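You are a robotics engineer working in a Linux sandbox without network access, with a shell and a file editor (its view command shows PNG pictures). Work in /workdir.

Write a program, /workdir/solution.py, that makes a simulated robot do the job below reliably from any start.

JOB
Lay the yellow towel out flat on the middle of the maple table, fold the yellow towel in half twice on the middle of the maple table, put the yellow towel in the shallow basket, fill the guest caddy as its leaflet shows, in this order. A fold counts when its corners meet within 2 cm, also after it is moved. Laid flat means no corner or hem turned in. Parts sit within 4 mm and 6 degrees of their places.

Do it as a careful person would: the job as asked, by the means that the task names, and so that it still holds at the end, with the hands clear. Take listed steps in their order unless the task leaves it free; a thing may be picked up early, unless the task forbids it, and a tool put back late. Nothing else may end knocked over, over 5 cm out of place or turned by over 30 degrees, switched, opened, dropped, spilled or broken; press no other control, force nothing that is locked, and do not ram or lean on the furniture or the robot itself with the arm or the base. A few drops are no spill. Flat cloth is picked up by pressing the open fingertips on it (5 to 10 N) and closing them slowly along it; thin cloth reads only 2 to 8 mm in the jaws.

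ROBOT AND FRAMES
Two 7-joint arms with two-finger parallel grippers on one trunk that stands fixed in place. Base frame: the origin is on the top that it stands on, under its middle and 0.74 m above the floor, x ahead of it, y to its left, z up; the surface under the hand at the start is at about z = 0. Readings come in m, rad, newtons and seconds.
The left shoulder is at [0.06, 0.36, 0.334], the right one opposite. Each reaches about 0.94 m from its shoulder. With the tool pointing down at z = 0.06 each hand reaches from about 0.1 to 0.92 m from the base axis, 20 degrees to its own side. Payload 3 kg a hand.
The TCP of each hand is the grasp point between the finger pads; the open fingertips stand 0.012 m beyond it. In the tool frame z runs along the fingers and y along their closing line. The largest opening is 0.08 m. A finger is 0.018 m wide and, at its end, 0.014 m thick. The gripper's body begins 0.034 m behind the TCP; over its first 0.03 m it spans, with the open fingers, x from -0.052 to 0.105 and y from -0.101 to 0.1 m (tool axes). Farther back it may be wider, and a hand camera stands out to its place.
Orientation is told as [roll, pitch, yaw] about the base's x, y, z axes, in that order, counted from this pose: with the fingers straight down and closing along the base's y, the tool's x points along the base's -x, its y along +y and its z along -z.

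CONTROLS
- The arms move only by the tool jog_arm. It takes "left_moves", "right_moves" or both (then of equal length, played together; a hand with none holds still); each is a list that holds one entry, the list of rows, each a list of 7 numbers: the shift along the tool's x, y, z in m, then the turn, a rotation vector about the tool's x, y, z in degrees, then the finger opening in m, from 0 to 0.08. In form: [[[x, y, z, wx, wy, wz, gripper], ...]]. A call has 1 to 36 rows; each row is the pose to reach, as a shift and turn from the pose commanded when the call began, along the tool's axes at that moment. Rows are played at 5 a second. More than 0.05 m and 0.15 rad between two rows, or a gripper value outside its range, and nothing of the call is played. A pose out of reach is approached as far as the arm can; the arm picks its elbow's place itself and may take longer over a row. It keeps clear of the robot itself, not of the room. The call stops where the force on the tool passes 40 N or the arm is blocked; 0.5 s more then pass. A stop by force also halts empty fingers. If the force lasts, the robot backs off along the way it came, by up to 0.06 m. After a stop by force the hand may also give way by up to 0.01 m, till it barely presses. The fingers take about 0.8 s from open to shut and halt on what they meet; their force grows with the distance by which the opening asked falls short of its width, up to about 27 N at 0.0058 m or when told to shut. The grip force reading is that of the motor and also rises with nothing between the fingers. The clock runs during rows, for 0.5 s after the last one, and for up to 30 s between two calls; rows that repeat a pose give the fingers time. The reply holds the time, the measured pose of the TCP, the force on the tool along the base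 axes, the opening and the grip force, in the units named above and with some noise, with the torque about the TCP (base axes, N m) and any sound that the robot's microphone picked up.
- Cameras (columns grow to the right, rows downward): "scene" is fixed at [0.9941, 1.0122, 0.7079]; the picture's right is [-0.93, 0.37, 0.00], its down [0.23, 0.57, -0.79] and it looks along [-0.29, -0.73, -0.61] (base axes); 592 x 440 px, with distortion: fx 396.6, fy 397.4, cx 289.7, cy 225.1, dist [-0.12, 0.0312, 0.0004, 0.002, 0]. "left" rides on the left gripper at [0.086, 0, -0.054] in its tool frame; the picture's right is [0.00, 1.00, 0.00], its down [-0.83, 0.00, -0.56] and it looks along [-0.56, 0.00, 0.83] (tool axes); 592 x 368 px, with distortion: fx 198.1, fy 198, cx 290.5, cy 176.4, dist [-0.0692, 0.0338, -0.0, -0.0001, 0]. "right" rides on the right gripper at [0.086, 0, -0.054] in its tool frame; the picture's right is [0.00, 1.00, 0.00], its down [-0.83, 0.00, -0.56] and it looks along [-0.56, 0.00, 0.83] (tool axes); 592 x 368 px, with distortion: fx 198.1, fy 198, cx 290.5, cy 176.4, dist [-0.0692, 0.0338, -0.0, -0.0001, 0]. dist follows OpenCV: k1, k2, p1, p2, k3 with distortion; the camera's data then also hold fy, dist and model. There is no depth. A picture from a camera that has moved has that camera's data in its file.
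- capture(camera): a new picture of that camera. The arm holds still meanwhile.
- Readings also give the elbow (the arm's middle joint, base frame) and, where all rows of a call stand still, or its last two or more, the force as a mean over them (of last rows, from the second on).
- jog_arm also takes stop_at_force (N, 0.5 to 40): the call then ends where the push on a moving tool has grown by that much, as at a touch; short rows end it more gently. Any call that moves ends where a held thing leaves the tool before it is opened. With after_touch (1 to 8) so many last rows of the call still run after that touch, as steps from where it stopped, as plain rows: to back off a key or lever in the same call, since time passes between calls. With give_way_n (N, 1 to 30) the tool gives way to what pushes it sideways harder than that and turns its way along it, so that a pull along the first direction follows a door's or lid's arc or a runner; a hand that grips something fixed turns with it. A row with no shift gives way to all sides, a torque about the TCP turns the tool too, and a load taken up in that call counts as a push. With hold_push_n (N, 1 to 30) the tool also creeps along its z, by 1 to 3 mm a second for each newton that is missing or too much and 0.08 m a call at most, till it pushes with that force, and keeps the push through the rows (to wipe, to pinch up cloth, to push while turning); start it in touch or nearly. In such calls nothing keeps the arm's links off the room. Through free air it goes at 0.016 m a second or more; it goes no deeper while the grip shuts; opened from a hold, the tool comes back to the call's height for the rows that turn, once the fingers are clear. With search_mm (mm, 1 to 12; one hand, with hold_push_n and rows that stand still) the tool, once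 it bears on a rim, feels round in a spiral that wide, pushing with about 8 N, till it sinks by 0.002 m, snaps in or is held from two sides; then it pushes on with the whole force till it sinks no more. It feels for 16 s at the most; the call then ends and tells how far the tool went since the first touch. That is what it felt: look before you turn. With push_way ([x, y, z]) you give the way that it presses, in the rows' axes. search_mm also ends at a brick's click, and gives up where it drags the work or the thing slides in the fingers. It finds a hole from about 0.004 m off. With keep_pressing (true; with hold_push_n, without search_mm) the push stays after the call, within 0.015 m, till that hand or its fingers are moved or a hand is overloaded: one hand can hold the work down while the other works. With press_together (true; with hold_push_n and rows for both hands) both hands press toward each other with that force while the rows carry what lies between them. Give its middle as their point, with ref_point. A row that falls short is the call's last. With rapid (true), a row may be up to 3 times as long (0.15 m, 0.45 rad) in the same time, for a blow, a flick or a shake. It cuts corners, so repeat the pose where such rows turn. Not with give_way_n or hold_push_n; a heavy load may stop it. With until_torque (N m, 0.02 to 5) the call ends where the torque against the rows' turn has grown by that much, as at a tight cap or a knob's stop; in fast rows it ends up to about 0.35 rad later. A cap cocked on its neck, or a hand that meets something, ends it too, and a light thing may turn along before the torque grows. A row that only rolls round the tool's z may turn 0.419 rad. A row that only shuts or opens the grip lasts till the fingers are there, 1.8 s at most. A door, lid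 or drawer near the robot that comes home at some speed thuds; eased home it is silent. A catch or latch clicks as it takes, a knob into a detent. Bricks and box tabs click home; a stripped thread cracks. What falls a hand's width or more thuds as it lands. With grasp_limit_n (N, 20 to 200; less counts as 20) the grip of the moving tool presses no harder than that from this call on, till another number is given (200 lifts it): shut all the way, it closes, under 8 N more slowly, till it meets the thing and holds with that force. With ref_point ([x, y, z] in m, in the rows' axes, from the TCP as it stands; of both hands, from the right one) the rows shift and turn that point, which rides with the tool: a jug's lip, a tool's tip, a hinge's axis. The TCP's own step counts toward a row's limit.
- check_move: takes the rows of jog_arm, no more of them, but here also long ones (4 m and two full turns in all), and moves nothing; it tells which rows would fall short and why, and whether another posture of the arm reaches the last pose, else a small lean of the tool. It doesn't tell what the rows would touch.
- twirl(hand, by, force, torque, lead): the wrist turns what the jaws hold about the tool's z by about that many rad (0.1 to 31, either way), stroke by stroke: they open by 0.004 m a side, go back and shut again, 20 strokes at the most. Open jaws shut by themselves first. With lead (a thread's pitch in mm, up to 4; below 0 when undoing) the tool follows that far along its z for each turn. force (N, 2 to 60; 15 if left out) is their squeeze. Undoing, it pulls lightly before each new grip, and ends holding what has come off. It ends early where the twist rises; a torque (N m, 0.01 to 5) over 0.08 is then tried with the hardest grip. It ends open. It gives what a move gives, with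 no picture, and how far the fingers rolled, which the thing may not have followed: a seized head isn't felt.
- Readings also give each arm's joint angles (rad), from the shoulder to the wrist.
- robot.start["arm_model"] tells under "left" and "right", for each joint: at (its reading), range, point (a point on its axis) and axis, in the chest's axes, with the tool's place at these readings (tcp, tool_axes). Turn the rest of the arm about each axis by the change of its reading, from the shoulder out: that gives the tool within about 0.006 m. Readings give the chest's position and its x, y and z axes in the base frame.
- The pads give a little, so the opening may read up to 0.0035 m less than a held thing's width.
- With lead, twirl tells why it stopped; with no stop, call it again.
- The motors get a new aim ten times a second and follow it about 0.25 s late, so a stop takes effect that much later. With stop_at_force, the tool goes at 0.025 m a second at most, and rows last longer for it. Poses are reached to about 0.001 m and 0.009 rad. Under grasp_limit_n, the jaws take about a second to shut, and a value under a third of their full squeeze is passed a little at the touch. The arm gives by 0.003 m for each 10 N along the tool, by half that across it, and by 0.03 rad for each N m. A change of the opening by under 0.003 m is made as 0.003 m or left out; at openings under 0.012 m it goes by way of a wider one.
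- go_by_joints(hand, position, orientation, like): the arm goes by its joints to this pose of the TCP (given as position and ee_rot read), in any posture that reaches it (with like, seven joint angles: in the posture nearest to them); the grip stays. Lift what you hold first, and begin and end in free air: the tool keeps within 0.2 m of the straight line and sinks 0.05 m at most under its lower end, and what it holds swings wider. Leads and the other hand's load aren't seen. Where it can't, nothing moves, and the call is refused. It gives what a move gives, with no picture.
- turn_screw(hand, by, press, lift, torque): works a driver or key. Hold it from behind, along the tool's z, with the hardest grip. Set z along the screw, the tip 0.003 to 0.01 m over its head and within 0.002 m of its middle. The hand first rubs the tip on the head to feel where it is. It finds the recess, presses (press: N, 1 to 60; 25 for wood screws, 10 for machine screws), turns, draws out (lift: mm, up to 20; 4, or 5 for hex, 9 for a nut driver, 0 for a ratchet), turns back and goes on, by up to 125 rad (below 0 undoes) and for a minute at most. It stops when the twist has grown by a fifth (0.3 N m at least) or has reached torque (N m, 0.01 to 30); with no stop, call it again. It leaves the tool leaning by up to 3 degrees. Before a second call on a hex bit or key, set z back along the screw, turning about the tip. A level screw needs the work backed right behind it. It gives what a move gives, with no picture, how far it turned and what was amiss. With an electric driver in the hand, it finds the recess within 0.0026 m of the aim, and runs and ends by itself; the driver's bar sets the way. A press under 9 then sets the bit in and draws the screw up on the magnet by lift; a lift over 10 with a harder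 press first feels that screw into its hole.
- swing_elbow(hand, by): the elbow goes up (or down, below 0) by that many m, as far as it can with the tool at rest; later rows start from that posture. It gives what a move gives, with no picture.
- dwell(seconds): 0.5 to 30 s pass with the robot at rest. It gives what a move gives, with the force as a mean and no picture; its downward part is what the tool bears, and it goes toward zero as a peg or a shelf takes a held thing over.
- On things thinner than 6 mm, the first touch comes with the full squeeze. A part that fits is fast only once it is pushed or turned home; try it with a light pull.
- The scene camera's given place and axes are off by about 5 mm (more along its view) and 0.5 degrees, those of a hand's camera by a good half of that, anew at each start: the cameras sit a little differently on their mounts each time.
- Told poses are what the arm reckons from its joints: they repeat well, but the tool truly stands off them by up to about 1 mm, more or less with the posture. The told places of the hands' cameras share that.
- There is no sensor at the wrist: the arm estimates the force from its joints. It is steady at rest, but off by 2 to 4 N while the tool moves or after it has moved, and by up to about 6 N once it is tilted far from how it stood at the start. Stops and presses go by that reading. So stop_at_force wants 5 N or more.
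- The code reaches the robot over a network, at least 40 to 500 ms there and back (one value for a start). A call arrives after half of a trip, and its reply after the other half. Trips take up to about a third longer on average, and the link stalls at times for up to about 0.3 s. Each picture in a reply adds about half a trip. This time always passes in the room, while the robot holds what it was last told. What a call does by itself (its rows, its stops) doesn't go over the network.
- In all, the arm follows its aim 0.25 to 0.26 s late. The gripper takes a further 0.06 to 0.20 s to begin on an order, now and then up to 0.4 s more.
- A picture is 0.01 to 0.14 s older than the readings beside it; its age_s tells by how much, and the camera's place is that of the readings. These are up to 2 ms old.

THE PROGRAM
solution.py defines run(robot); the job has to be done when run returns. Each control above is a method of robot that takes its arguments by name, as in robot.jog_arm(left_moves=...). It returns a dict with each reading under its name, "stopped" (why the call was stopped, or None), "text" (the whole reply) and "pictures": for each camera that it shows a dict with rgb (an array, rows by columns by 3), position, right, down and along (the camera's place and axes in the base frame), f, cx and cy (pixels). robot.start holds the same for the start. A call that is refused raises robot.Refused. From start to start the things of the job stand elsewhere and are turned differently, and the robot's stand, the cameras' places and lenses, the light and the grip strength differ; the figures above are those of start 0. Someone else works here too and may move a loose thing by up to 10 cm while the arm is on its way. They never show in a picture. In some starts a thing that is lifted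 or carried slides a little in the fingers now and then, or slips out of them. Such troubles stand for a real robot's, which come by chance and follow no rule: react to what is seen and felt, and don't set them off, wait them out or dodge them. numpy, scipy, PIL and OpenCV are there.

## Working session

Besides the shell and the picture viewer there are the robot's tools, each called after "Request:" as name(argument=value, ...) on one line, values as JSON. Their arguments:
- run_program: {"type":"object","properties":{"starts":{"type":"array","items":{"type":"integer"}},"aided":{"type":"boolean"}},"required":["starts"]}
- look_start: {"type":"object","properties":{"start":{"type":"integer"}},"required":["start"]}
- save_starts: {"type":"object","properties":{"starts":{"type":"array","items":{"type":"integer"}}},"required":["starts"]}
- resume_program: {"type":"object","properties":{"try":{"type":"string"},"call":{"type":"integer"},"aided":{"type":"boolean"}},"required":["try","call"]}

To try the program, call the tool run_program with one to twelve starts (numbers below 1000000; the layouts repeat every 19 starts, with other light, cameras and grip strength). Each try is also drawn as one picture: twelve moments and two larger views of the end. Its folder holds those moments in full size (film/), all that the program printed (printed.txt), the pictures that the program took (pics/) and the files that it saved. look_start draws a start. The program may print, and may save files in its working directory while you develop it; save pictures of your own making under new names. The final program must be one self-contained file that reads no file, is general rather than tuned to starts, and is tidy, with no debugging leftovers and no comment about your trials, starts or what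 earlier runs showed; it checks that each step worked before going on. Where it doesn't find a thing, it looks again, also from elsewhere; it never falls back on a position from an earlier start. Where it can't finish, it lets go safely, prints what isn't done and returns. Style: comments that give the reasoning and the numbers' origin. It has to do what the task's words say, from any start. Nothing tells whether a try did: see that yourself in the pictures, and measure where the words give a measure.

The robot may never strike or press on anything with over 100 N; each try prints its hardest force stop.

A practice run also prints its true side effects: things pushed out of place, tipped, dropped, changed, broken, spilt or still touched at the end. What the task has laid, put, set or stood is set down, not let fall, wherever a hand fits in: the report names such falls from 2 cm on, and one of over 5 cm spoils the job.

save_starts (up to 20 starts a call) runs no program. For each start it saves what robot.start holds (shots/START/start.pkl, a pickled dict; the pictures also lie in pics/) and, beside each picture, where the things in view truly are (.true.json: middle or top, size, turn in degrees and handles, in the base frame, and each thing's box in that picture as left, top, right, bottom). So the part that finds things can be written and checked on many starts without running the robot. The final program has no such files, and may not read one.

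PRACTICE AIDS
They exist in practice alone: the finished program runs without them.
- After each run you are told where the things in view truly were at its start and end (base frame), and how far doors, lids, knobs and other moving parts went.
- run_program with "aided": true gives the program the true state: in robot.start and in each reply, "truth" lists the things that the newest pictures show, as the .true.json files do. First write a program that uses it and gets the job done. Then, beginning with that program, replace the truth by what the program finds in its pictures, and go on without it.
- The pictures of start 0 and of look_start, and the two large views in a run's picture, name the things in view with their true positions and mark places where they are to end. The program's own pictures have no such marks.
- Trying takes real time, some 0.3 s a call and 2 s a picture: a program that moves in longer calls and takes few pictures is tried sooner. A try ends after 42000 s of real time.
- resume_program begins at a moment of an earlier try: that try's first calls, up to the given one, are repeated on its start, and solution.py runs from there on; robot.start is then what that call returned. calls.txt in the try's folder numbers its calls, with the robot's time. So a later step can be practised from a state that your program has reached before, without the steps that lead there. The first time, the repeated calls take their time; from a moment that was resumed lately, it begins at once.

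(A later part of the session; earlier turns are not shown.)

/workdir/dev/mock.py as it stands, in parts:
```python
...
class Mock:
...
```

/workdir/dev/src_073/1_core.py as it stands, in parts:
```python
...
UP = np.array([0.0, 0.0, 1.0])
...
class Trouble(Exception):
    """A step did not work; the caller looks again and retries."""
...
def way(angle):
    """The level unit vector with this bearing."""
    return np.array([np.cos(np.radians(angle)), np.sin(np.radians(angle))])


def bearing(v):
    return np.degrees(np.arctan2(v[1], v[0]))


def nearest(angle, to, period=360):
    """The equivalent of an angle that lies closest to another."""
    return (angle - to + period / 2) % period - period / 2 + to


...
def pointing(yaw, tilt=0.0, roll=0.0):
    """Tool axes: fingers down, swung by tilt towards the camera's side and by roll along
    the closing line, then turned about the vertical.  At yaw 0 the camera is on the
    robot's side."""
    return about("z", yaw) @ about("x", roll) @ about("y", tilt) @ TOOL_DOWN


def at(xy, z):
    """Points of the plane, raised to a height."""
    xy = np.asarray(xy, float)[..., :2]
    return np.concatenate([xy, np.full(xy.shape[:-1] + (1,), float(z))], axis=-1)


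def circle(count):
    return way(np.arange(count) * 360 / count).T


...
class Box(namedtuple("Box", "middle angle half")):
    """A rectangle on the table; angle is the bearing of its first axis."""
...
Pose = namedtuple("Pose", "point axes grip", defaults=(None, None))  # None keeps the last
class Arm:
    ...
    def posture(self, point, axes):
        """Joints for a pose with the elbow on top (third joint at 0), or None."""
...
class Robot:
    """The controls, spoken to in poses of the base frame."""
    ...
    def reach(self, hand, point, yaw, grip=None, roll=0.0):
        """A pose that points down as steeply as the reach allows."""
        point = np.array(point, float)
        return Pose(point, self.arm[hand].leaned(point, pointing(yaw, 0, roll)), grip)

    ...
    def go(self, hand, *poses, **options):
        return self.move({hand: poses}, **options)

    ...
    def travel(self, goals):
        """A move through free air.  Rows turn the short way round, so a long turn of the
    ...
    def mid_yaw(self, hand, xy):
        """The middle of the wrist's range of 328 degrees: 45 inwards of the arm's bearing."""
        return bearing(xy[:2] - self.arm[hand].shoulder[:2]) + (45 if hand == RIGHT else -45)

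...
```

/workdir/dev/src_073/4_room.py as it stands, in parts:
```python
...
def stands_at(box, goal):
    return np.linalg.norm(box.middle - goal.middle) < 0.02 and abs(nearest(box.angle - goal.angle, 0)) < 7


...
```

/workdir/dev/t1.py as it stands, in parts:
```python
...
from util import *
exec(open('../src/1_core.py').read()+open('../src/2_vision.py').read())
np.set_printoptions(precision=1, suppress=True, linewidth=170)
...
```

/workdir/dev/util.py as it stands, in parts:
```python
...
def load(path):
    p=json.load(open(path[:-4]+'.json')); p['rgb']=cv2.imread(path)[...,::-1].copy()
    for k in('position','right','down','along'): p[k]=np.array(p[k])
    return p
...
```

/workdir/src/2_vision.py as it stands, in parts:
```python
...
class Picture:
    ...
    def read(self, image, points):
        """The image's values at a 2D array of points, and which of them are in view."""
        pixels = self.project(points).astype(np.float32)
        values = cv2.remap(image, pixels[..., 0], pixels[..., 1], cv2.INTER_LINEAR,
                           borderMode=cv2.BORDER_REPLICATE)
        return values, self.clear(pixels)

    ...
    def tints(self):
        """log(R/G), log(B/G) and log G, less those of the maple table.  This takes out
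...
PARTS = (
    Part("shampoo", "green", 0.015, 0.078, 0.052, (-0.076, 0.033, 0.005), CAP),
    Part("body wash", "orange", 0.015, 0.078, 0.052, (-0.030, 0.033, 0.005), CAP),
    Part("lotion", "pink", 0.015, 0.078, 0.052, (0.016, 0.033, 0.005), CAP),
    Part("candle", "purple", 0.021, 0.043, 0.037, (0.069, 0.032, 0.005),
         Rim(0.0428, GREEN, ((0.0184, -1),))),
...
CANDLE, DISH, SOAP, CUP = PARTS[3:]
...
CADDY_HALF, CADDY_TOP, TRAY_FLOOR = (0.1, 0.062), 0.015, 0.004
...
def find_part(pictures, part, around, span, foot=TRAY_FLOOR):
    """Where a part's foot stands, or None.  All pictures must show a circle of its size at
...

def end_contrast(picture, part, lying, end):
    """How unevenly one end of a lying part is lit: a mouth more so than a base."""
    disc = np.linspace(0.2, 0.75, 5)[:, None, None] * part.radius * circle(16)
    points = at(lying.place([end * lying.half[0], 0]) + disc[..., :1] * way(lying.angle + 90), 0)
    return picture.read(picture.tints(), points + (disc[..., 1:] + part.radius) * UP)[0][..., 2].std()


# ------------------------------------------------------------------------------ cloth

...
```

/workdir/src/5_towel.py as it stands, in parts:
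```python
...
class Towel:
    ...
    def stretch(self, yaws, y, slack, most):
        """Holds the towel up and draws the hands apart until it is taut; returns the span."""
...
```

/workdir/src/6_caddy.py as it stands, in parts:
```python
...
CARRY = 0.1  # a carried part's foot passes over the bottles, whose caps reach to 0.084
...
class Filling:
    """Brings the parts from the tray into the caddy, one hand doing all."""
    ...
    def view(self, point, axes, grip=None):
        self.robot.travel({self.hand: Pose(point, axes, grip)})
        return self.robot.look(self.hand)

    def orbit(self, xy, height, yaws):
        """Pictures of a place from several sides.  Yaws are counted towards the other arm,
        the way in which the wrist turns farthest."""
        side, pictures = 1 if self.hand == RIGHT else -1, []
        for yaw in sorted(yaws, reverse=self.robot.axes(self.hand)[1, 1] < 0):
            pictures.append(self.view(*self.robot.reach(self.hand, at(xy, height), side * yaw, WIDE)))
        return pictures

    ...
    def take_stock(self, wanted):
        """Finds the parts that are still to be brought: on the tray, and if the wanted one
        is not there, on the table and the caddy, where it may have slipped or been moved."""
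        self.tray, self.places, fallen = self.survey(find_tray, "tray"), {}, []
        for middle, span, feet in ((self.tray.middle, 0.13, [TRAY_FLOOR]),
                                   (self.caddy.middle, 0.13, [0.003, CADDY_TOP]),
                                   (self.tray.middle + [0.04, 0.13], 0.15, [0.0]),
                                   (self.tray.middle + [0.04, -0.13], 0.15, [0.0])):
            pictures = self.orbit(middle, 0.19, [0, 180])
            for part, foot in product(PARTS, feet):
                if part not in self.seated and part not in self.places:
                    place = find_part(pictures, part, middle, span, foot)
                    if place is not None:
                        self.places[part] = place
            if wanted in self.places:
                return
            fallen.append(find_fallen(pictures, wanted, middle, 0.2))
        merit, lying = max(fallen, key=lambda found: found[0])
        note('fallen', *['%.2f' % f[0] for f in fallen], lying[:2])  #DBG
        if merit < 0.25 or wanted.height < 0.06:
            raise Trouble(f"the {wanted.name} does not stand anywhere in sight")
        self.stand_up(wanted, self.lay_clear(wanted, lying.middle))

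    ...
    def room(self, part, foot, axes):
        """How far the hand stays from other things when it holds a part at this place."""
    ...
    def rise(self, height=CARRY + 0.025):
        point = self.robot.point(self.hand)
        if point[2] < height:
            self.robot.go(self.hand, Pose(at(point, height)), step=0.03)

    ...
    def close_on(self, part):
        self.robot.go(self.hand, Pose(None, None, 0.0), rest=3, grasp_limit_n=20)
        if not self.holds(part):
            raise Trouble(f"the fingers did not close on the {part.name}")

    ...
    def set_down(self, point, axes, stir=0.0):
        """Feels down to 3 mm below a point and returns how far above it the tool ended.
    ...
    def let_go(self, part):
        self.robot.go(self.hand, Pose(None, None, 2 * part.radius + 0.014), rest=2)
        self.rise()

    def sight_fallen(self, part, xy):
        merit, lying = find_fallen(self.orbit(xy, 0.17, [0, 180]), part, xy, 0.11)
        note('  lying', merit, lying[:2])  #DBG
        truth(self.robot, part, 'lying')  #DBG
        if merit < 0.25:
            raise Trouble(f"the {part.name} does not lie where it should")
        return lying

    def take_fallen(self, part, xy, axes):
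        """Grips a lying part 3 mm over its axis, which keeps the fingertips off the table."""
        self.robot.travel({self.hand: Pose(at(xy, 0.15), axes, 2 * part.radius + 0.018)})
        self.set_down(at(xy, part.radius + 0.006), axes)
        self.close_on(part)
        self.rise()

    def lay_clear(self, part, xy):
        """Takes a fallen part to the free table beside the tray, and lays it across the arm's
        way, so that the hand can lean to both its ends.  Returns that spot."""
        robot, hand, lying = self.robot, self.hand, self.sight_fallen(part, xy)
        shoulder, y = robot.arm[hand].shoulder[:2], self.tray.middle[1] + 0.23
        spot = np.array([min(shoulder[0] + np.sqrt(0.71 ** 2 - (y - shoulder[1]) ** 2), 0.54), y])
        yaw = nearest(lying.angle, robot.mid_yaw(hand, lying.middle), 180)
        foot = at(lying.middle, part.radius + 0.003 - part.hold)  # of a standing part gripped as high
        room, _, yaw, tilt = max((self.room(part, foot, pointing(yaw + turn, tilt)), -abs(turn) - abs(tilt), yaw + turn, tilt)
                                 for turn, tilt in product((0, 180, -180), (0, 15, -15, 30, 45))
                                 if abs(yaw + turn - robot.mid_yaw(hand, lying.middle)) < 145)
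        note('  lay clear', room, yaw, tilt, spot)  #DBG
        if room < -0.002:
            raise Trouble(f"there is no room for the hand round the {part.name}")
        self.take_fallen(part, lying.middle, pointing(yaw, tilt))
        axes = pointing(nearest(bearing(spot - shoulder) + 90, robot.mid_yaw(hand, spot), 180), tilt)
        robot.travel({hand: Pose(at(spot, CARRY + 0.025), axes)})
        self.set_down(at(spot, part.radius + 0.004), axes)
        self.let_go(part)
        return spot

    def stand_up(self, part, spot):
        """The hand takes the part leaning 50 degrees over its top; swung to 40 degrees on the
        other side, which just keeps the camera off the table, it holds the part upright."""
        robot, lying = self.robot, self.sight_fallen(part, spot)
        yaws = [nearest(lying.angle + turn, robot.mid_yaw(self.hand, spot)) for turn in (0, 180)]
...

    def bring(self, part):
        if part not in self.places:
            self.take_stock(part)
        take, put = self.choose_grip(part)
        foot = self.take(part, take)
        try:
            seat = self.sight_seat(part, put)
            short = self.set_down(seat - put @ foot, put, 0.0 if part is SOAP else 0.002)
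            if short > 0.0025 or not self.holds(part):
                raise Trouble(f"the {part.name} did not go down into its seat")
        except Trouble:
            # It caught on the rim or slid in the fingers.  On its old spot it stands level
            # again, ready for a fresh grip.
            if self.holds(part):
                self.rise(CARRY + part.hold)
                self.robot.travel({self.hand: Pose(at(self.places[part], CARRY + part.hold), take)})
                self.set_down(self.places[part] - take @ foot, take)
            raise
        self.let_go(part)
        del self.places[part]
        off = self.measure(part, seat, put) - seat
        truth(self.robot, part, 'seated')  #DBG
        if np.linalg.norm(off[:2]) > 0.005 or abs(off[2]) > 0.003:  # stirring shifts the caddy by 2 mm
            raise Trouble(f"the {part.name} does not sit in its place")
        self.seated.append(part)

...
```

```bash
cd /workdir; sed -i 's/if merit < 0.25 or wanted.height < 0.06:/if merit < 0.1 or wanted.height < 0.06:/; s/        if merit < 0.25:/        if merit < 0.3:/' src/6_caddy.py; cat > dev/t37.py <<'E'
exec(open('/workdir/dev/mock.py').read())
def note(*a): pass
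def truth(*a): pass
sys.path.insert(0,'/workdir/dev'); import lay2
P=load('/workdir/runs/071_start806/pics/468_right.png')
Robot.force=lambda s,h:0
for s,hand in ((0,RIGHT),(1,RIGHT),(5,RIGHT),(9,LEFT),(5,LEFT),(15,RIGHT),(6,RIGHT)):
  for part in (PARTS[0],CUP):
   for flip in (0,180):
    m=Mock([P]); robot=Robot(m); m.R=robot; t=lay2.truth(s); m.w=2*part.radius-.001
    B=lambda n,half,d=0:Box(np.array(t[n]['centre'][:2]),t[n]['yaw']+d,np.array(half))
    F=Filling(robot,t['middle of the maple table']['top'][1]); F.hand=hand; F.tray=B('gray toiletry tray',(.11,.075)); F.caddy=B('bamboo guest caddy',CADDY_HALF)
    state={}
    def ff(pics,part,xy,span):
        a=state.get('a',37+flip); return 1,Box(np.array(xy),a,np.array((part.height/2,part.radius)))
    find_fallen=ff; find_part=lambda *a:np.zeros(3); end_contrast=lambda *a:0
    print('--',s,hand,part.name,flip,end=' ')
    robot.travel({hand:robot.reach(hand,at(F.caddy.middle,.19),0)})
    try:
        spot=F.lay_clear(part,F.caddy.middle+[-.02,.15]); state['a']=bearing(spot-robot.arm[hand].shoulder[:2])+90+flip
        J=[]; oj=m.jog_arm
        def jj(**k):
            r=oj(**k); J.append(r[hand+'_joint angles']); return r
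        m.jog_arm=jj; t0=m.now['time']
        F.stand_up(part,spot); J=np.array(J); print(spot.round(3),'t',round(m.now['time']),J.min(0).round(1),J.max(0).round(1))
    except Trouble as e: print('TROUBLE',e)
print(robot.arm[RIGHT].low,robot.arm[RIGHT].high)
E
python3 dev/t37.py 2>&1 | cut -c1-200 | awk 'NR<=70'
```

```text
-- 0 right shampoo 0 [0.54  0.053] t 64 [ 0.6  0.4  0.   1.6 -1.   0.8 -2.4] [0.9 0.9 0.  1.9 0.9 1.2 0.7]
-- 0 right shampoo 180 no posture right [0.548 0.043 0.125] [  0. -25. -49.]
no posture right [0.548 0.043 0.125] [  0. -33. -49.]
no posture right [0.548 0.043 0.125] [ -0. -40. -49.]
no posture right [0.548 0.043 0.125] [ -0. -40. -49.]
no posture right [0.548 0.043 0.108] [ -0. -40. -49.]
no posture right [0.548 0.043 0.091] [ -0. -40. -49.]
no posture right [0.548 0.043 0.074] [ -0. -40. -49.]
no posture right [0.548 0.043 0.067] [ -0. -40. -49.]
no posture right [0.548 0.043 0.064] [ -0. -40. -49.]
no posture right [0.548 0.043 0.062] [ -0. -40. -49.]
no posture right [0.548 0.043 0.06 ] [ -0. -40. -49.]
no posture right [0.548 0.043 0.057] [ -0. -40. -49.]
no posture right [0.548 0.043 0.055] [  0. -40. -49.]
no posture right [0.548 0.043 0.053] [  0. -40. -49.]
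no posture right [0.548 0.043 0.05 ] [  0. -40. -49.]
no posture right [0.548 0.043 0.048] [  0. -40. -49.]
no posture right [0.548 0.043 0.048] [ -0. -40. -49.]
no posture right [0.548 0.043 0.048] [ -0. -40. -49.]
no posture right [0.548 0.043 0.048] [ -0. -40. -49.]
no posture right [0.548 0.043 0.074] [ -0. -40. -49.]
no posture right [0.548 0.043 0.099] [ -0. -40. -49.]
no posture right [0.548 0.043 0.125] [ -0. -40. -49.]
no posture right [0.548 0.043 0.143] [  0. -40. -49.]
no posture right [0.548 0.043 0.16 ] [  0. -40. -49.]
no posture right [0.548 0.043 0.164] [ -2. -35. -42.]
[0.54  0.053] t 62 [ 0.5  0.4  0.   1.6 -0.4  0.8 -2.5] [0.7 0.9 0.  1.9 1.  1.2 1.9]
-- 0 right cup 0 [0.54  0.053] t 71 [ 0.6  0.4  0.   1.6 -1.   0.7 -2.4] [0.9 0.9 0.  1.9 0.9 1.2 1.7]
-- 0 right cup 180 no posture right [0.551 0.04  0.125] [  0. -25. -49.]
no posture right [0.551 0.04  0.125] [  0. -33. -49.]
no posture right [0.551 0.04  0.125] [ -0. -40. -49.]
no posture right [0.551 0.04  0.125] [  0. -40. -49.]
no posture right [0.551 0.04  0.108] [  0. -40. -49.]
no posture right [0.551 0.04  0.091] [  0. -40. -49.]
no posture right [0.551 0.04  0.074] [  0. -40. -49.]
no posture right [0.551 0.04  0.067] [  0. -40. -49.]
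no posture right [0.551 0.04  0.064] [  0. -40. -49.]
no posture right [0.551 0.04  0.062] [  0. -40. -49.]
no posture right [0.551 0.04  0.06 ] [ -0. -40. -49.]
no posture right [0.551 0.04  0.057] [  0. -40. -49.]
no posture right [0.551 0.04  0.055] [ -0. -40. -49.]
no posture right [0.551 0.04  0.053] [  0. -40. -49.]
no posture right [0.551 0.04  0.05 ] [  0. -40. -49.]
no posture right [0.551 0.04  0.048] [  0. -40. -49.]
no posture right [0.551 0.04  0.048] [  0. -40. -49.]
no posture right [0.551 0.04  0.048] [  0. -40. -49.]
no posture right [0.551 0.04  0.048] [  0. -40. -49.]
no posture right [0.551 0.04  0.074] [ -0. -40. -49.]
no posture right [0.551 0.04  0.099] [ -0. -40. -49.]
no posture right [0.551 0.04  0.125] [ -0. -40. -49.]
no posture right [0.551 0.04  0.143] [  0. -40. -49.]
no posture right [0.551 0.04  0.16 ] [  0. -40. -49.]
no posture right [0.551 0.04  0.164] [ -2. -35. -42.]
[0.54  0.053] t 70 [ 0.5  0.4  0.   1.6 -0.4  0.7 -2.5] [0.8 0.9 0.  1.9 1.  1.2 1.9]
-- 1 right shampoo 0 [0.54  0.131] t 64 [ 0.7  0.6  0.   1.3 -0.9  0.9 -2.3] [1.  1.  0.  1.6 0.8 1.3 0.8]
-- 1 right shampoo 180 no posture right [0.549 0.122 0.125] [ -0. -32. -44.]
no posture right [0.549 0.122 0.125] [ -0. -40. -44.]
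no posture right [0.549 0.122 0.125] [  0. -40. -44.]
no posture right [0.549 0.122 0.108] [  0. -40. -44.]
no posture right [0.549 0.122 0.091] [  0. -40. -44.]
no posture right [0.549 0.122 0.074] [  0. -40. -44.]
no posture right [0.549 0.122 0.067] [  0. -40. -44.]
no posture right [0.549 0.122 0.064] [  0. -40. -44.]
no posture right [0.549 0.122 0.062] [  0. -40. -44.]
no posture right [0.549 0.122 0.06 ] [  0. -40. -44.]
no posture right [0.549 0.122 0.057] [  0. -40. -44.]
no posture right [0.549 0.122 0.055] [  0. -40. -44.]
no posture right [0.549 0.122 0.053] [  0. -40. -44.]
no posture right [0.549 0.122 0.05 ] [  0. -40. -44.]
no posture right [0.549 0.122 0.048] [  0. -40. -44.]
```

```bash
cd /workdir; cat > dev/t38.py <<'E'
exec(open('/workdir/dev/mock.py').read())
m=Mock([]); robot=Robot(m)
for hand,y,D in [(RIGHT,y,.71) for y in (-.25,-.05,.05,.13,.18,.22)]+[(RIGHT,.22,.69),(LEFT,.2,.71)]:
    arm=robot.arm[hand]; sh=arm.shoulder[:2]; spot=np.array([min(sh[0]+np.sqrt(D**2-(y-sh[1])**2),.54),y]); sg=1 if hand==RIGHT else -1
    out=[]
    for off in (95,100,105,110,115):
        ok=True; st=0; mar=9
        for turn in (0,-180):
            yaw=bearing(spot-sh)+sg*(off+turn)
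            for z,t in ((.018,50),(.15,50),(.125,0),(.125,-40),(.05,-40),(.16,-40)):
                p=at(spot+.015*way(yaw),z); j=arm.posture(p,pointing(yaw,t)); ok&=j is not None; st=max(st,arm.stretch(p,pointing(yaw,t)))
                if j is not None: mar=min(mar,j[6]-arm.low[6],arm.high[6]-j[6])
        out.append('%d %s %.3f %.2f'%(off,'ok' if ok else 'NO',st,mar))
    print(hand,spot.round(2),' | '.join(out))
E
python3 dev/t38.py
```

```text
right [ 0.54 -0.25] 95 NO 0.479 0.62 | 100 NO 0.492 0.71 | 105 NO 0.506 0.80 | 110 NO 0.519 0.88 | 115 NO 0.531 0.97
right [ 0.54 -0.05] 95 NO 0.551 0.62 | 100 NO 0.564 0.71 | 105 NO 0.578 0.79 | 110 NO 0.592 0.88 | 115 NO 0.605 0.97
right [0.54 0.05] 95 NO 0.606 0.62 | 100 NO 0.620 0.70 | 105 NO 0.634 0.79 | 110 NO 0.648 0.88 | 115 NO 0.661 0.96
right [0.54 0.13] 95 NO 0.657 0.62 | 100 NO 0.672 0.70 | 105 NO 0.686 0.06 | 110 NO 0.700 0.09 | 115 NO 0.713 0.07
right [0.52 0.18] 95 NO 0.680 0.61 | 100 NO 0.694 0.06 | 105 NO 0.709 0.06 | 110 NO 0.723 0.09 | 115 NO 0.736 0.12
right [0.47 0.22] 95 NO 0.680 0.61 | 100 NO 0.694 0.06 | 105 NO 0.709 0.06 | 110 NO 0.723 0.09 | 115 NO 0.736 0.12
right [0.43 0.22] 95 NO 0.661 0.61 | 100 NO 0.675 0.70 | 105 NO 0.690 0.06 | 110 NO 0.704 0.05 | 115 NO 0.717 0.08
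left [0.54 0.2 ] 95 NO 0.491 0.62 | 100 NO 0.505 0.71 | 105 NO 0.518 0.80 | 110 NO 0.531 0.88 | 115 NO 0.544 0.97
```

```bash
cd /workdir; python3 - <<'E'
C='src/6_caddy.py'; s=open(C).read()
s=s.replace("self.stand_up(wanted, self.lay_clear(wanted, lying.middle))","self.stand_up(wanted, lying.middle)")
i=s.index('    def sight_fallen('); j=s.index('    def bring(')
s=s[:i]+'''    def sight_fallen(self, part, xy):
        """A fallen part's box, pointing from its foot to its top."""
        robot = self.robot
        merit, lying = find_fallen(self.orbit(xy, 0.17, [0, 180]), part, xy, 0.11)
        note('  lying', merit, lying[:2])  #DBG
        truth(self.robot, part, 'lying')  #DBG
        if merit < 0.3:
            raise Trouble(f"the {part.name} does not lie where it should")

        def foot_contrast(box):
            centre = robot.mid_yaw(self.hand, xy)
            yaw = np.clip(nearest(box.angle, centre), centre - 145, centre + 145)
            picture = self.view(*robot.reach(self.hand, at(box.middle - 0.06 * way(yaw), 0.13), yaw))
            note('  end', box.angle, end_contrast(picture, box))  #DBG
            return end_contrast(picture, box)
        return min(lying, lying._replace(angle=lying.angle + 180), key=foot_contrast) if part is CUP else lying

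    def take_fallen(self, part, xy, axes):
        """Grips a lying part 3 mm over its axis, which keeps the fingertips off the table."""
        self.robot.travel({self.hand: Pose(at(xy, 0.15), axes, 2 * part.radius + 0.018)})
        self.set_down(at(xy, part.radius + 0.006), axes)
        self.close_on(part)
        self.rise()

    def lay_clear(self, part, lying, goal):
        """Moves a fallen part to another lying pose, by the grip that has the most room."""
        arm, options = self.robot.arm[self.hand], [(-1.0,)]
        foot = at(lying.middle, part.radius + 0.003 - part.hold)  # of a standing part gripped as high
        for turn, tilt in product((0, 180), (0, 15, -15, 30, 45)):
            if all(arm.posture(at(box.middle, 0.1), pointing(box.angle + turn, tilt)) is not None for box in (lying, goal)):
                options.append((self.room(part, foot, pointing(lying.angle + turn, tilt)), -abs(tilt) - turn, turn, tilt))
        note('  lay clear', max(options), goal[:2])  #DBG
        if max(options)[0] < -0.002:
            raise Trouble(f"there is no room for the hand round the {part.name}")
        turn, tilt = max(options)[2:]
        self.take_fallen(part, lying.middle, pointing(lying.angle + turn, tilt))
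        put = pointing(goal.angle + turn, tilt)
        self.robot.travel({self.hand: Pose(at(goal.middle, CARRY + 0.025), put)})
        self.set_down(at(goal.middle, part.radius + 0.004), put)
        self.let_go(part)

    def stand_up(self, part, xy):
        """A fallen part is first laid on the free table beside the tray, across the arm's way.
        There the hand takes it leaning 50 degrees over its top; swung to 40 degrees on the
        other side, which just keeps the camera off the table, it holds the part upright."""
        shoulder, y = self.robot.arm[self.hand].shoulder[:2], self.tray.middle[1] + 0.23
        spot = np.array([min(shoulder[0] + np.sqrt(0.71 ** 2 - (y - shoulder[1]) ** 2), 0.54), y])
        goal = Box(spot, bearing(spot - shoulder) + (90 if self.hand == RIGHT else -90), None)
        for _ in range(4):
            lying = self.sight_fallen(part, xy)
            if stands_at(lying, goal):
                break
            self.lay_clear(part, lying, goal)
            xy = spot
        else:
            raise Trouble(f"the {part.name} does not stay where it is laid")
        xy, upright = lying.place([part.hold - part.height / 2, 0]), pointing(lying.angle, -40)
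        self.take_fallen(part, xy, pointing(lying.angle, 50))
        self.robot.go(self.hand, Pose(None, upright))
        self.set_down(at(xy, part.hold - 0.001), upright)
        self.let_go(part)
        self.rise(0.16)
        truth(self.robot, part, 'stood')  #DBG
        place = find_part(self.orbit(xy, 0.19, [0, 180]), part, xy, 0.06, 0.0)
        if place is None:
            raise Trouble(f"the {part.name} did not come to stand")
        self.places[part] = place

'''+s[j:]
open(C,'w').write(s)
V='src/2_vision.py'; s=open(V).read()
i=s.index('def end_contrast'); j=s.index('# ------------------------------------------------------------------------------ cloth')
s=s[:i]+'''def end_contrast(picture, lying):
    """How unevenly the rear end of the lying cup is lit: its mouth more so than its base."""
    disc = np.linspace(0.2, 0.75, 5)[:, None, None] * CUP.radius * circle(16)
    points = at(lying.place([-lying.half[0], 0]) + disc[..., :1] * way(lying.angle + 90), CUP.radius)
    return picture.read(picture.tints(), points + disc[..., 1:] * UP)[0][..., 2].std()


'''+s[j:]
open(V,'w').write(s)
s=open('dev/t37.py').read()
s=s.replace("a=state.get('a',37+flip); return 1,Box(np.array(xy),a,","state['n']=state.get('n',0)+1; a=37+flip if state['n']==1 else bearing(xy-robot.arm[hand].shoulder[:2])+(90 if hand==RIGHT else -90); return 1,Box(np.array(xy),a,")
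s=s.replace("        spot=F.lay_clear(part,F.caddy.middle+[-.02,.15]); state['a']=bearing(spot-robot.arm[hand].shoulder[:2])+90+flip\n","        spot=F.caddy.middle+[-.02,.15]\n").replace("for flip in (0,180)","for flip in (0,90,180,270)")
open('dev/t37.py','w').write(s)
E
python3 dev/t37.py 2>&1 | cut -c1-170 | awk '/^no posture|^stretch/{n++; if(n%6!=1) next} {print}' | head -90
```

```text
-- 0 right shampoo 0 [0.628 0.044] t 64 [ 0.6  0.4  0.   1.5 -1.   0.5 -2.5] [0.9 0.9 0.  1.9 0.9 1.2 0.7]
-- 0 right shampoo 90 [0.628 0.044] t 61 [ 0.6  0.4  0.   1.5 -1.   0.5 -2.5] [0.9 0.9 0.  1.9 0.9 1.2 0.7]
-- 0 right shampoo 180 [0.628 0.044] t 62 [ 0.6  0.4  0.   1.5 -1.   0.5 -3.2] [0.9 0.9 0.  1.9 0.9 1.2 0.7]
-- 0 right shampoo 270 [0.628 0.044] t 67 [ 0.6  0.4  0.   1.5 -1.   0.5 -2.5] [0.9 0.9 0.  1.9 0.9 1.2 1.5]
-- 0 right cup 0 [0.628 0.044] t 80 [ 0.6  0.4  0.   1.2 -1.   0.6 -3.2] [0.9 0.9 0.  1.9 0.9 1.2 1.7]
-- 0 right cup 90 [0.628 0.044] t 76 [ 0.5  0.4  0.   1.6 -1.   0.6 -2.5] [0.9 0.9 0.  1.9 0.9 1.2 1.7]
-- 0 right cup 180 [0.628 0.044] t 78 [ 0.6  0.4  0.   1.2 -1.   0.6 -3.2] [0.9 0.9 0.  1.9 0.9 1.2 1.7]
-- 0 right cup 270 [0.628 0.044] t 82 [ 0.5  0.4  0.   1.6 -1.   0.6 -2.5] [0.9 0.9 0.  1.9 0.9 1.2 1.7]
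-- 1 right shampoo 0 [0.631 0.161] t 64 [ 0.7  0.6  0.   1.1 -0.9  0.5 -2.4] [1.  1.  0.  1.6 0.8 1.3 0.8]
-- 1 right shampoo 90 [0.631 0.161] t 61 [ 0.7  0.6  0.   1.  -0.9  0.7 -2.4] [1.  1.2 0.  1.6 0.8 1.3 0.8]
-- 1 right shampoo 180 [0.631 0.161] t 62 [ 0.7  0.6  0.   1.  -0.9  0.7 -3. ] [1.  1.2 0.  1.6 0.8 1.3 0.8]
-- 1 right shampoo 270 [0.631 0.161] t 67 [ 0.7  0.6  0.   1.  -0.9  0.7 -2.4] [1.  1.2 0.  1.6 0.8 1.3 1.7]
-- 1 right cup 0 [0.631 0.161] t 80 [ 0.7  0.6  0.   1.1 -0.9  0.5 -3.1] [1.  1.  0.  1.6 0.8 1.3 1.7]
-- 1 right cup 90 [0.631 0.161] t 77 [ 0.7  0.6  0.   1.  -0.9  0.7 -2.4] [1.  1.2 0.  1.6 0.8 1.3 1.7]
-- 1 right cup 180 [0.631 0.161] t 78 [ 0.7  0.6  0.   1.  -0.9  0.7 -3.1] [1.  1.2 0.  1.6 0.8 1.3 1.7]
-- 1 right cup 270 [0.631 0.161] t 82 [ 0.7  0.6  0.   1.  -0.9  0.7 -2.4] [1.  1.2 0.  1.6 0.8 1.3 1.7]
-- 5 right shampoo 0 [0.615 0.197] t 65 [ 0.8  0.6  0.   1.1 -0.9  0.5 -2.4] [1.1 1.1 0.  1.5 0.8 1.3 0.9]
-- 5 right shampoo 90 TROUBLE there is no room for the hand round the shampoo
-- 5 right shampoo 180 [0.615 0.197] t 62 [ 0.8  0.6  0.   1.1 -0.9  0.5 -3. ] [1.1 1.1 0.  1.5 0.8 1.3 0.9]
-- 5 right shampoo 270 TROUBLE there is no room for the hand round the shampoo
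-- 5 right cup 0 [0.615 0.197] t 81 [ 0.8  0.6  0.   1.1 -0.9  0.5 -3. ] [1.1 1.1 0.  1.5 0.8 1.3 1.7]
-- 5 right cup 90 TROUBLE there is no room for the hand round the cup
-- 5 right cup 180 [0.615 0.197] t 79 [ 0.8  0.6  0.   1.1 -0.9  0.5 -3. ] [1.1 1.1 0.  1.5 0.8 1.3 1.7]
-- 5 right cup 270 TROUBLE there is no room for the hand round the cup
-- 9 left shampoo 0 [0.611 0.142] t 67 [ 0.1  0.1  0.   2.  -1.1  0.3 -2.8] [0.6 0.7 0.  2.4 1.  1.1 1. ]
-- 9 left shampoo 90 [0.611 0.142] t 65 [ 0.1  0.1  0.   1.8 -1.1  0.4 -3.6] [0.6 0.7 0.  2.4 1.  1.1 0.4]
-- 9 left shampoo 180 [0.611 0.142] t 63 [ 0.1  0.1  0.   2.  -1.1  0.3 -2.8] [0.6 0.7 0.  2.4 1.  1.1 0.4]
-- 9 left shampoo 270 [0.611 0.142] t 65 [ 0.1  0.1  0.   2.  -1.1  0.3 -2.8] [0.6 0.7 0.  2.4 1.  1.1 0.4]
-- 9 left cup 0 [0.611 0.142] t 82 [ 0.1  0.1  0.   1.9 -1.   0.3 -2.8] [0.6 0.6 0.  2.4 1.  1.2 1.7]
-- 9 left cup 90 [0.611 0.142] t 80 [ 0.1  0.1  0.   1.8 -1.   0.4 -3.6] [0.6 0.7 0.  2.4 1.  1.2 1.7]
-- 9 left cup 180 [0.611 0.142] t 78 [ 0.1  0.1  0.   1.9 -1.   0.3 -2.8] [0.6 0.6 0.  2.4 1.  1.2 1.7]
-- 9 left cup 270 [0.611 0.142] t 80 [ 0.1  0.1  0.   1.8 -1.   0.3 -3.3] [0.6 0.6 0.  2.4 1.  1.2 1.7]
-- 5 left shampoo 0 [0.615 0.197] t 67 [ 0.2  0.1  0.   2.1 -1.1  0.3 -2.9] [0.6 0.7 0.  2.4 1.  1.1 0.9]
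-- 5 left shampoo 90 [0.615 0.197] t 66 [ 0.2  0.1  0.   2.1 -1.1  0.3 -2.9] [0.6 0.7 0.  2.4 1.  1.1 1.6]
-- 5 left shampoo 180 [0.615 0.197] t 62 [ 0.2  0.1  0.   2.1 -1.1  0.3 -2.9] [0.6 0.7 0.  2.4 1.  1.1 0.3]
-- 5 left shampoo 270 [0.615 0.197] t 64 [ 0.2  0.1  0.   2.1 -1.1  0.3 -2.9] [0.6 0.7 0.  2.4 1.  1.1 0.3]
-- 5 left cup 0 [0.615 0.197] t 83 [ 0.2  0.1  0.   2.  -1.   0.3 -2.9] [0.6 0.6 0.  2.4 1.  1.2 1.7]
-- 5 left cup 90 [0.615 0.197] t 76 [ 0.2  0.1  0.   1.9 -1.   0.3 -3.3] [0.6 0.6 0.  2.4 1.  1.2 1.7]
-- 5 left cup 180 [0.615 0.197] t 78 [ 0.2  0.1  0.   2.  -1.   0.3 -2.9] [0.6 0.6 0.  2.4 1.  1.2 1.7]
-- 5 left cup 270 [0.615 0.197] t 80 [ 0.2  0.1  0.   1.9 -1.   0.3 -3.3] [0.6 0.6 0.  2.4 1.  1.2 1.7]
-- 15 right shampoo 0 [ 0.63  -0.291] t 64 [ 0.1  0.1  0.   2.1 -1.1  0.3 -3. ] [0.5 0.6 0.  2.4 1.  1.1 0.3]
-- 15 right shampoo 90 [ 0.63  -0.291] t 62 [ 0.1  0.1  0.   2.1 -1.1  0.3 -3. ] [0.5 0.6 0.  2.4 1.  1.1 0.3]
-- 15 right shampoo 180 [ 0.63  -0.291] t 64 [ 0.1  0.1  0.   1.9 -1.1  0.4 -3.5] [0.5 0.7 0.  2.4 1.  1.1 0.3]
-- 15 right shampoo 270 [ 0.63  -0.291] t 67 [ 0.1  0.1  0.   2.1 -1.1  0.3 -3. ] [0.5 0.6 0.  2.4 1.  1.1 1. ]
-- 15 right cup 0 [ 0.63  -0.291] t 80 [ 0.1  0.1  0.   1.9 -1.   0.3 -3.3] [0.5 0.6 0.  2.4 1.  1.1 1.7]
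-- 15 right cup 90 [ 0.63  -0.291] t 77 [ 0.   0.1  0.   2.  -1.   0.3 -3. ] [0.5 0.6 0.  2.4 1.  1.1 1.7]
-- 15 right cup 180 [ 0.63  -0.291] t 79 [ 0.1  0.1  0.   1.9 -1.   0.4 -3.5] [0.5 0.7 0.  2.4 1.  1.1 1.7]
-- 15 right cup 270 [ 0.63  -0.291] t 82 [ 0.   0.1  0.   2.  -1.   0.3 -3. ] [0.5 0.6 0.  2.4 1.  1.1 1.7]
-- 6 right shampoo 0 [ 0.62  -0.167] t 64 [ 0.3  0.3  0.   1.8 -1.   0.4 -2.8] [0.8 0.8 0.  2.1 0.9 1.2 0.6]
-- 6 right shampoo 90 [ 0.62  -0.167] t 62 [ 0.3  0.3  0.   1.8 -1.   0.4 -2.8] [0.8 0.8 0.  2.1 0.9 1.2 0.6]
-- 6 right shampoo 180 [ 0.62  -0.167] t 63 [ 0.3  0.3  0.   1.8 -1.   0.4 -3.5] [0.8 0.8 0.  2.1 0.9 1.2 0.6]
-- 6 right shampoo 270 [ 0.62  -0.167] t 67 [ 0.3  0.3  0.   1.8 -1.   0.4 -2.8] [0.8 0.8 0.  2.1 0.9 1.2 1.3]
-- 6 right cup 0 [ 0.62  -0.167] t 79 [ 0.3  0.3  0.   1.8 -1.   0.4 -3.3] [0.8 0.8 0.  2.3 0.9 1.2 1.7]
-- 6 right cup 90 [ 0.62  -0.167] t 77 [ 0.2  0.3  0.   1.9 -1.   0.4 -2.8] [0.8 0.8 0.  2.1 0.9 1.2 1.7]
-- 6 right cup 180 [ 0.62  -0.167] t 78 [ 0.3  0.3  0.   1.8 -1.   0.4 -3.5] [0.8 0.8 0.  2.3 0.9 1.2 1.7]
-- 6 right cup 270 [ 0.62  -0.167] t 82 [ 0.2  0.3  0.   1.9 -1.   0.4 -2.8] [0.8 0.8 0.  2.1 0.9 1.2 1.7]
[-2.86234 -1.72788 -2.86234  0.10472 -2.86234 -0.57596 -3.64774] [2.86234 1.72788 2.86234 3.03687 2.86234 3.12414 2.07694]
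```

```bash
cd /workdir && ls && ls dev | head -80 && wc -l src/*.py && cat build.py
```

```text
build.py
dev
pics
runs
shots
solution.py
src
start0
v
E.pkl
M.pkl
base0.py
cl0.py
col.py
d1.py
dbg.py
e1.py
e10.py
e11.py
e12.py
e13.py
e14.py
e15.py
e16.py
e17.py
e18.py
e19.py
e2.py
e20.py
e21.py
e22.py
e23.py
e24.py
e25.py
e26.py
e27.py
e3.py
e4.py
e5.py
e6.py
e7.py
e8.py
e9.py
fit0.py
fit1.py
kin0.py
lay2.py
layouts.py
m_c.py
m_caddy.py
m_f2_head.txt
m_fold.py
m_jam.py
m_nocaddy.py
m_room.py
m_s.py
m_s_head.txt
m_spread.py
m_stow.py
m_stow_head.txt
m_x.py
mk_stow.py
mock.py
mont.py
ortho.py
ortho2.py
queue_405.txt
queue_412.txt
src_047
src_057
src_058
src_059
src_067
src_070
src_071
src_072
src_073
stow_table.txt
stowed.pkl
sv.py
t1.py
t10.py
t11.py
t12.py
t13.py
t14.py
t15.py
t16.py
t2.py
  289 src/1_core.py
  448 src/2_vision.py
   57 src/3_common.py
  167 src/4_room.py
  485 src/5_towel.py
  286 src/6_caddy.py
   37 src/7_job.py
 1769 total
"""python3 build.py final | python3 build.py dev/m_xxx.py (development main)"""
import sys,glob,re
parts=[open(f).read() for f in sorted(glob.glob('/workdir/src/*.py'))]
s='\n'.join(parts)
if sys.argv[1]=='final':
    s=''.join(l for l in s.splitlines(True) if not l.rstrip().endswith('#DBG'))
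else:
    s+=open('/workdir/dev/dbg.py').read()
    if sys.argv[1]!='debug': s+='\n\n'+open('/workdir/'+sys.argv[1]).read()
compile(s,'solution.py','exec')
open('/workdir/solution.py','w').write(s)
import symtable,builtins,ast
top=symtable.symtable(s,'s','exec'); known={x.get_name() for x in top.get_symbols() if x.is_assigned() or x.is_imported() or x.is_namespace()}|set(dir(builtins))
used=set()
def walk(t):
    for x in t.get_symbols():
        if x.is_referenced() and (x.is_global() or t is top):
            used.add(x.get_name())
            if x.get_name() not in known: print('UNDEFINED',x.get_name(),'in',t.get_name())
    for c in t.get_children(): walk(c)
walk(top)
tree=ast.parse(s); attrs={n.attr for n in ast.walk(tree) if isinstance(n,ast.Attribute)}
defs={n.name for c in ast.walk(tree) if isinstance(c,ast.ClassDef) for n in c.body if isinstance(n,ast.FunctionDef)}
stored={n.attr for n in ast.walk(tree) if isinstance(n,ast.Attribute) and isinstance(n.ctx,ast.Store)}
for n in ast.walk(tree):
    if isinstance(n,ast.Attribute) and isinstance(n.value,ast.Name) and n.value.id in('self','robot') and n.attr not in defs|stored|{'middle','angle','half','start'}: print('UNKNOWN attr',n.attr,n.lineno)
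if sys.argv[1]=='final': print('unused',known-used-set(dir(builtins))-{'run'},{d for d in defs-attrs if not d.startswith('__')})
print(len(s.splitlines()),'lines')
```

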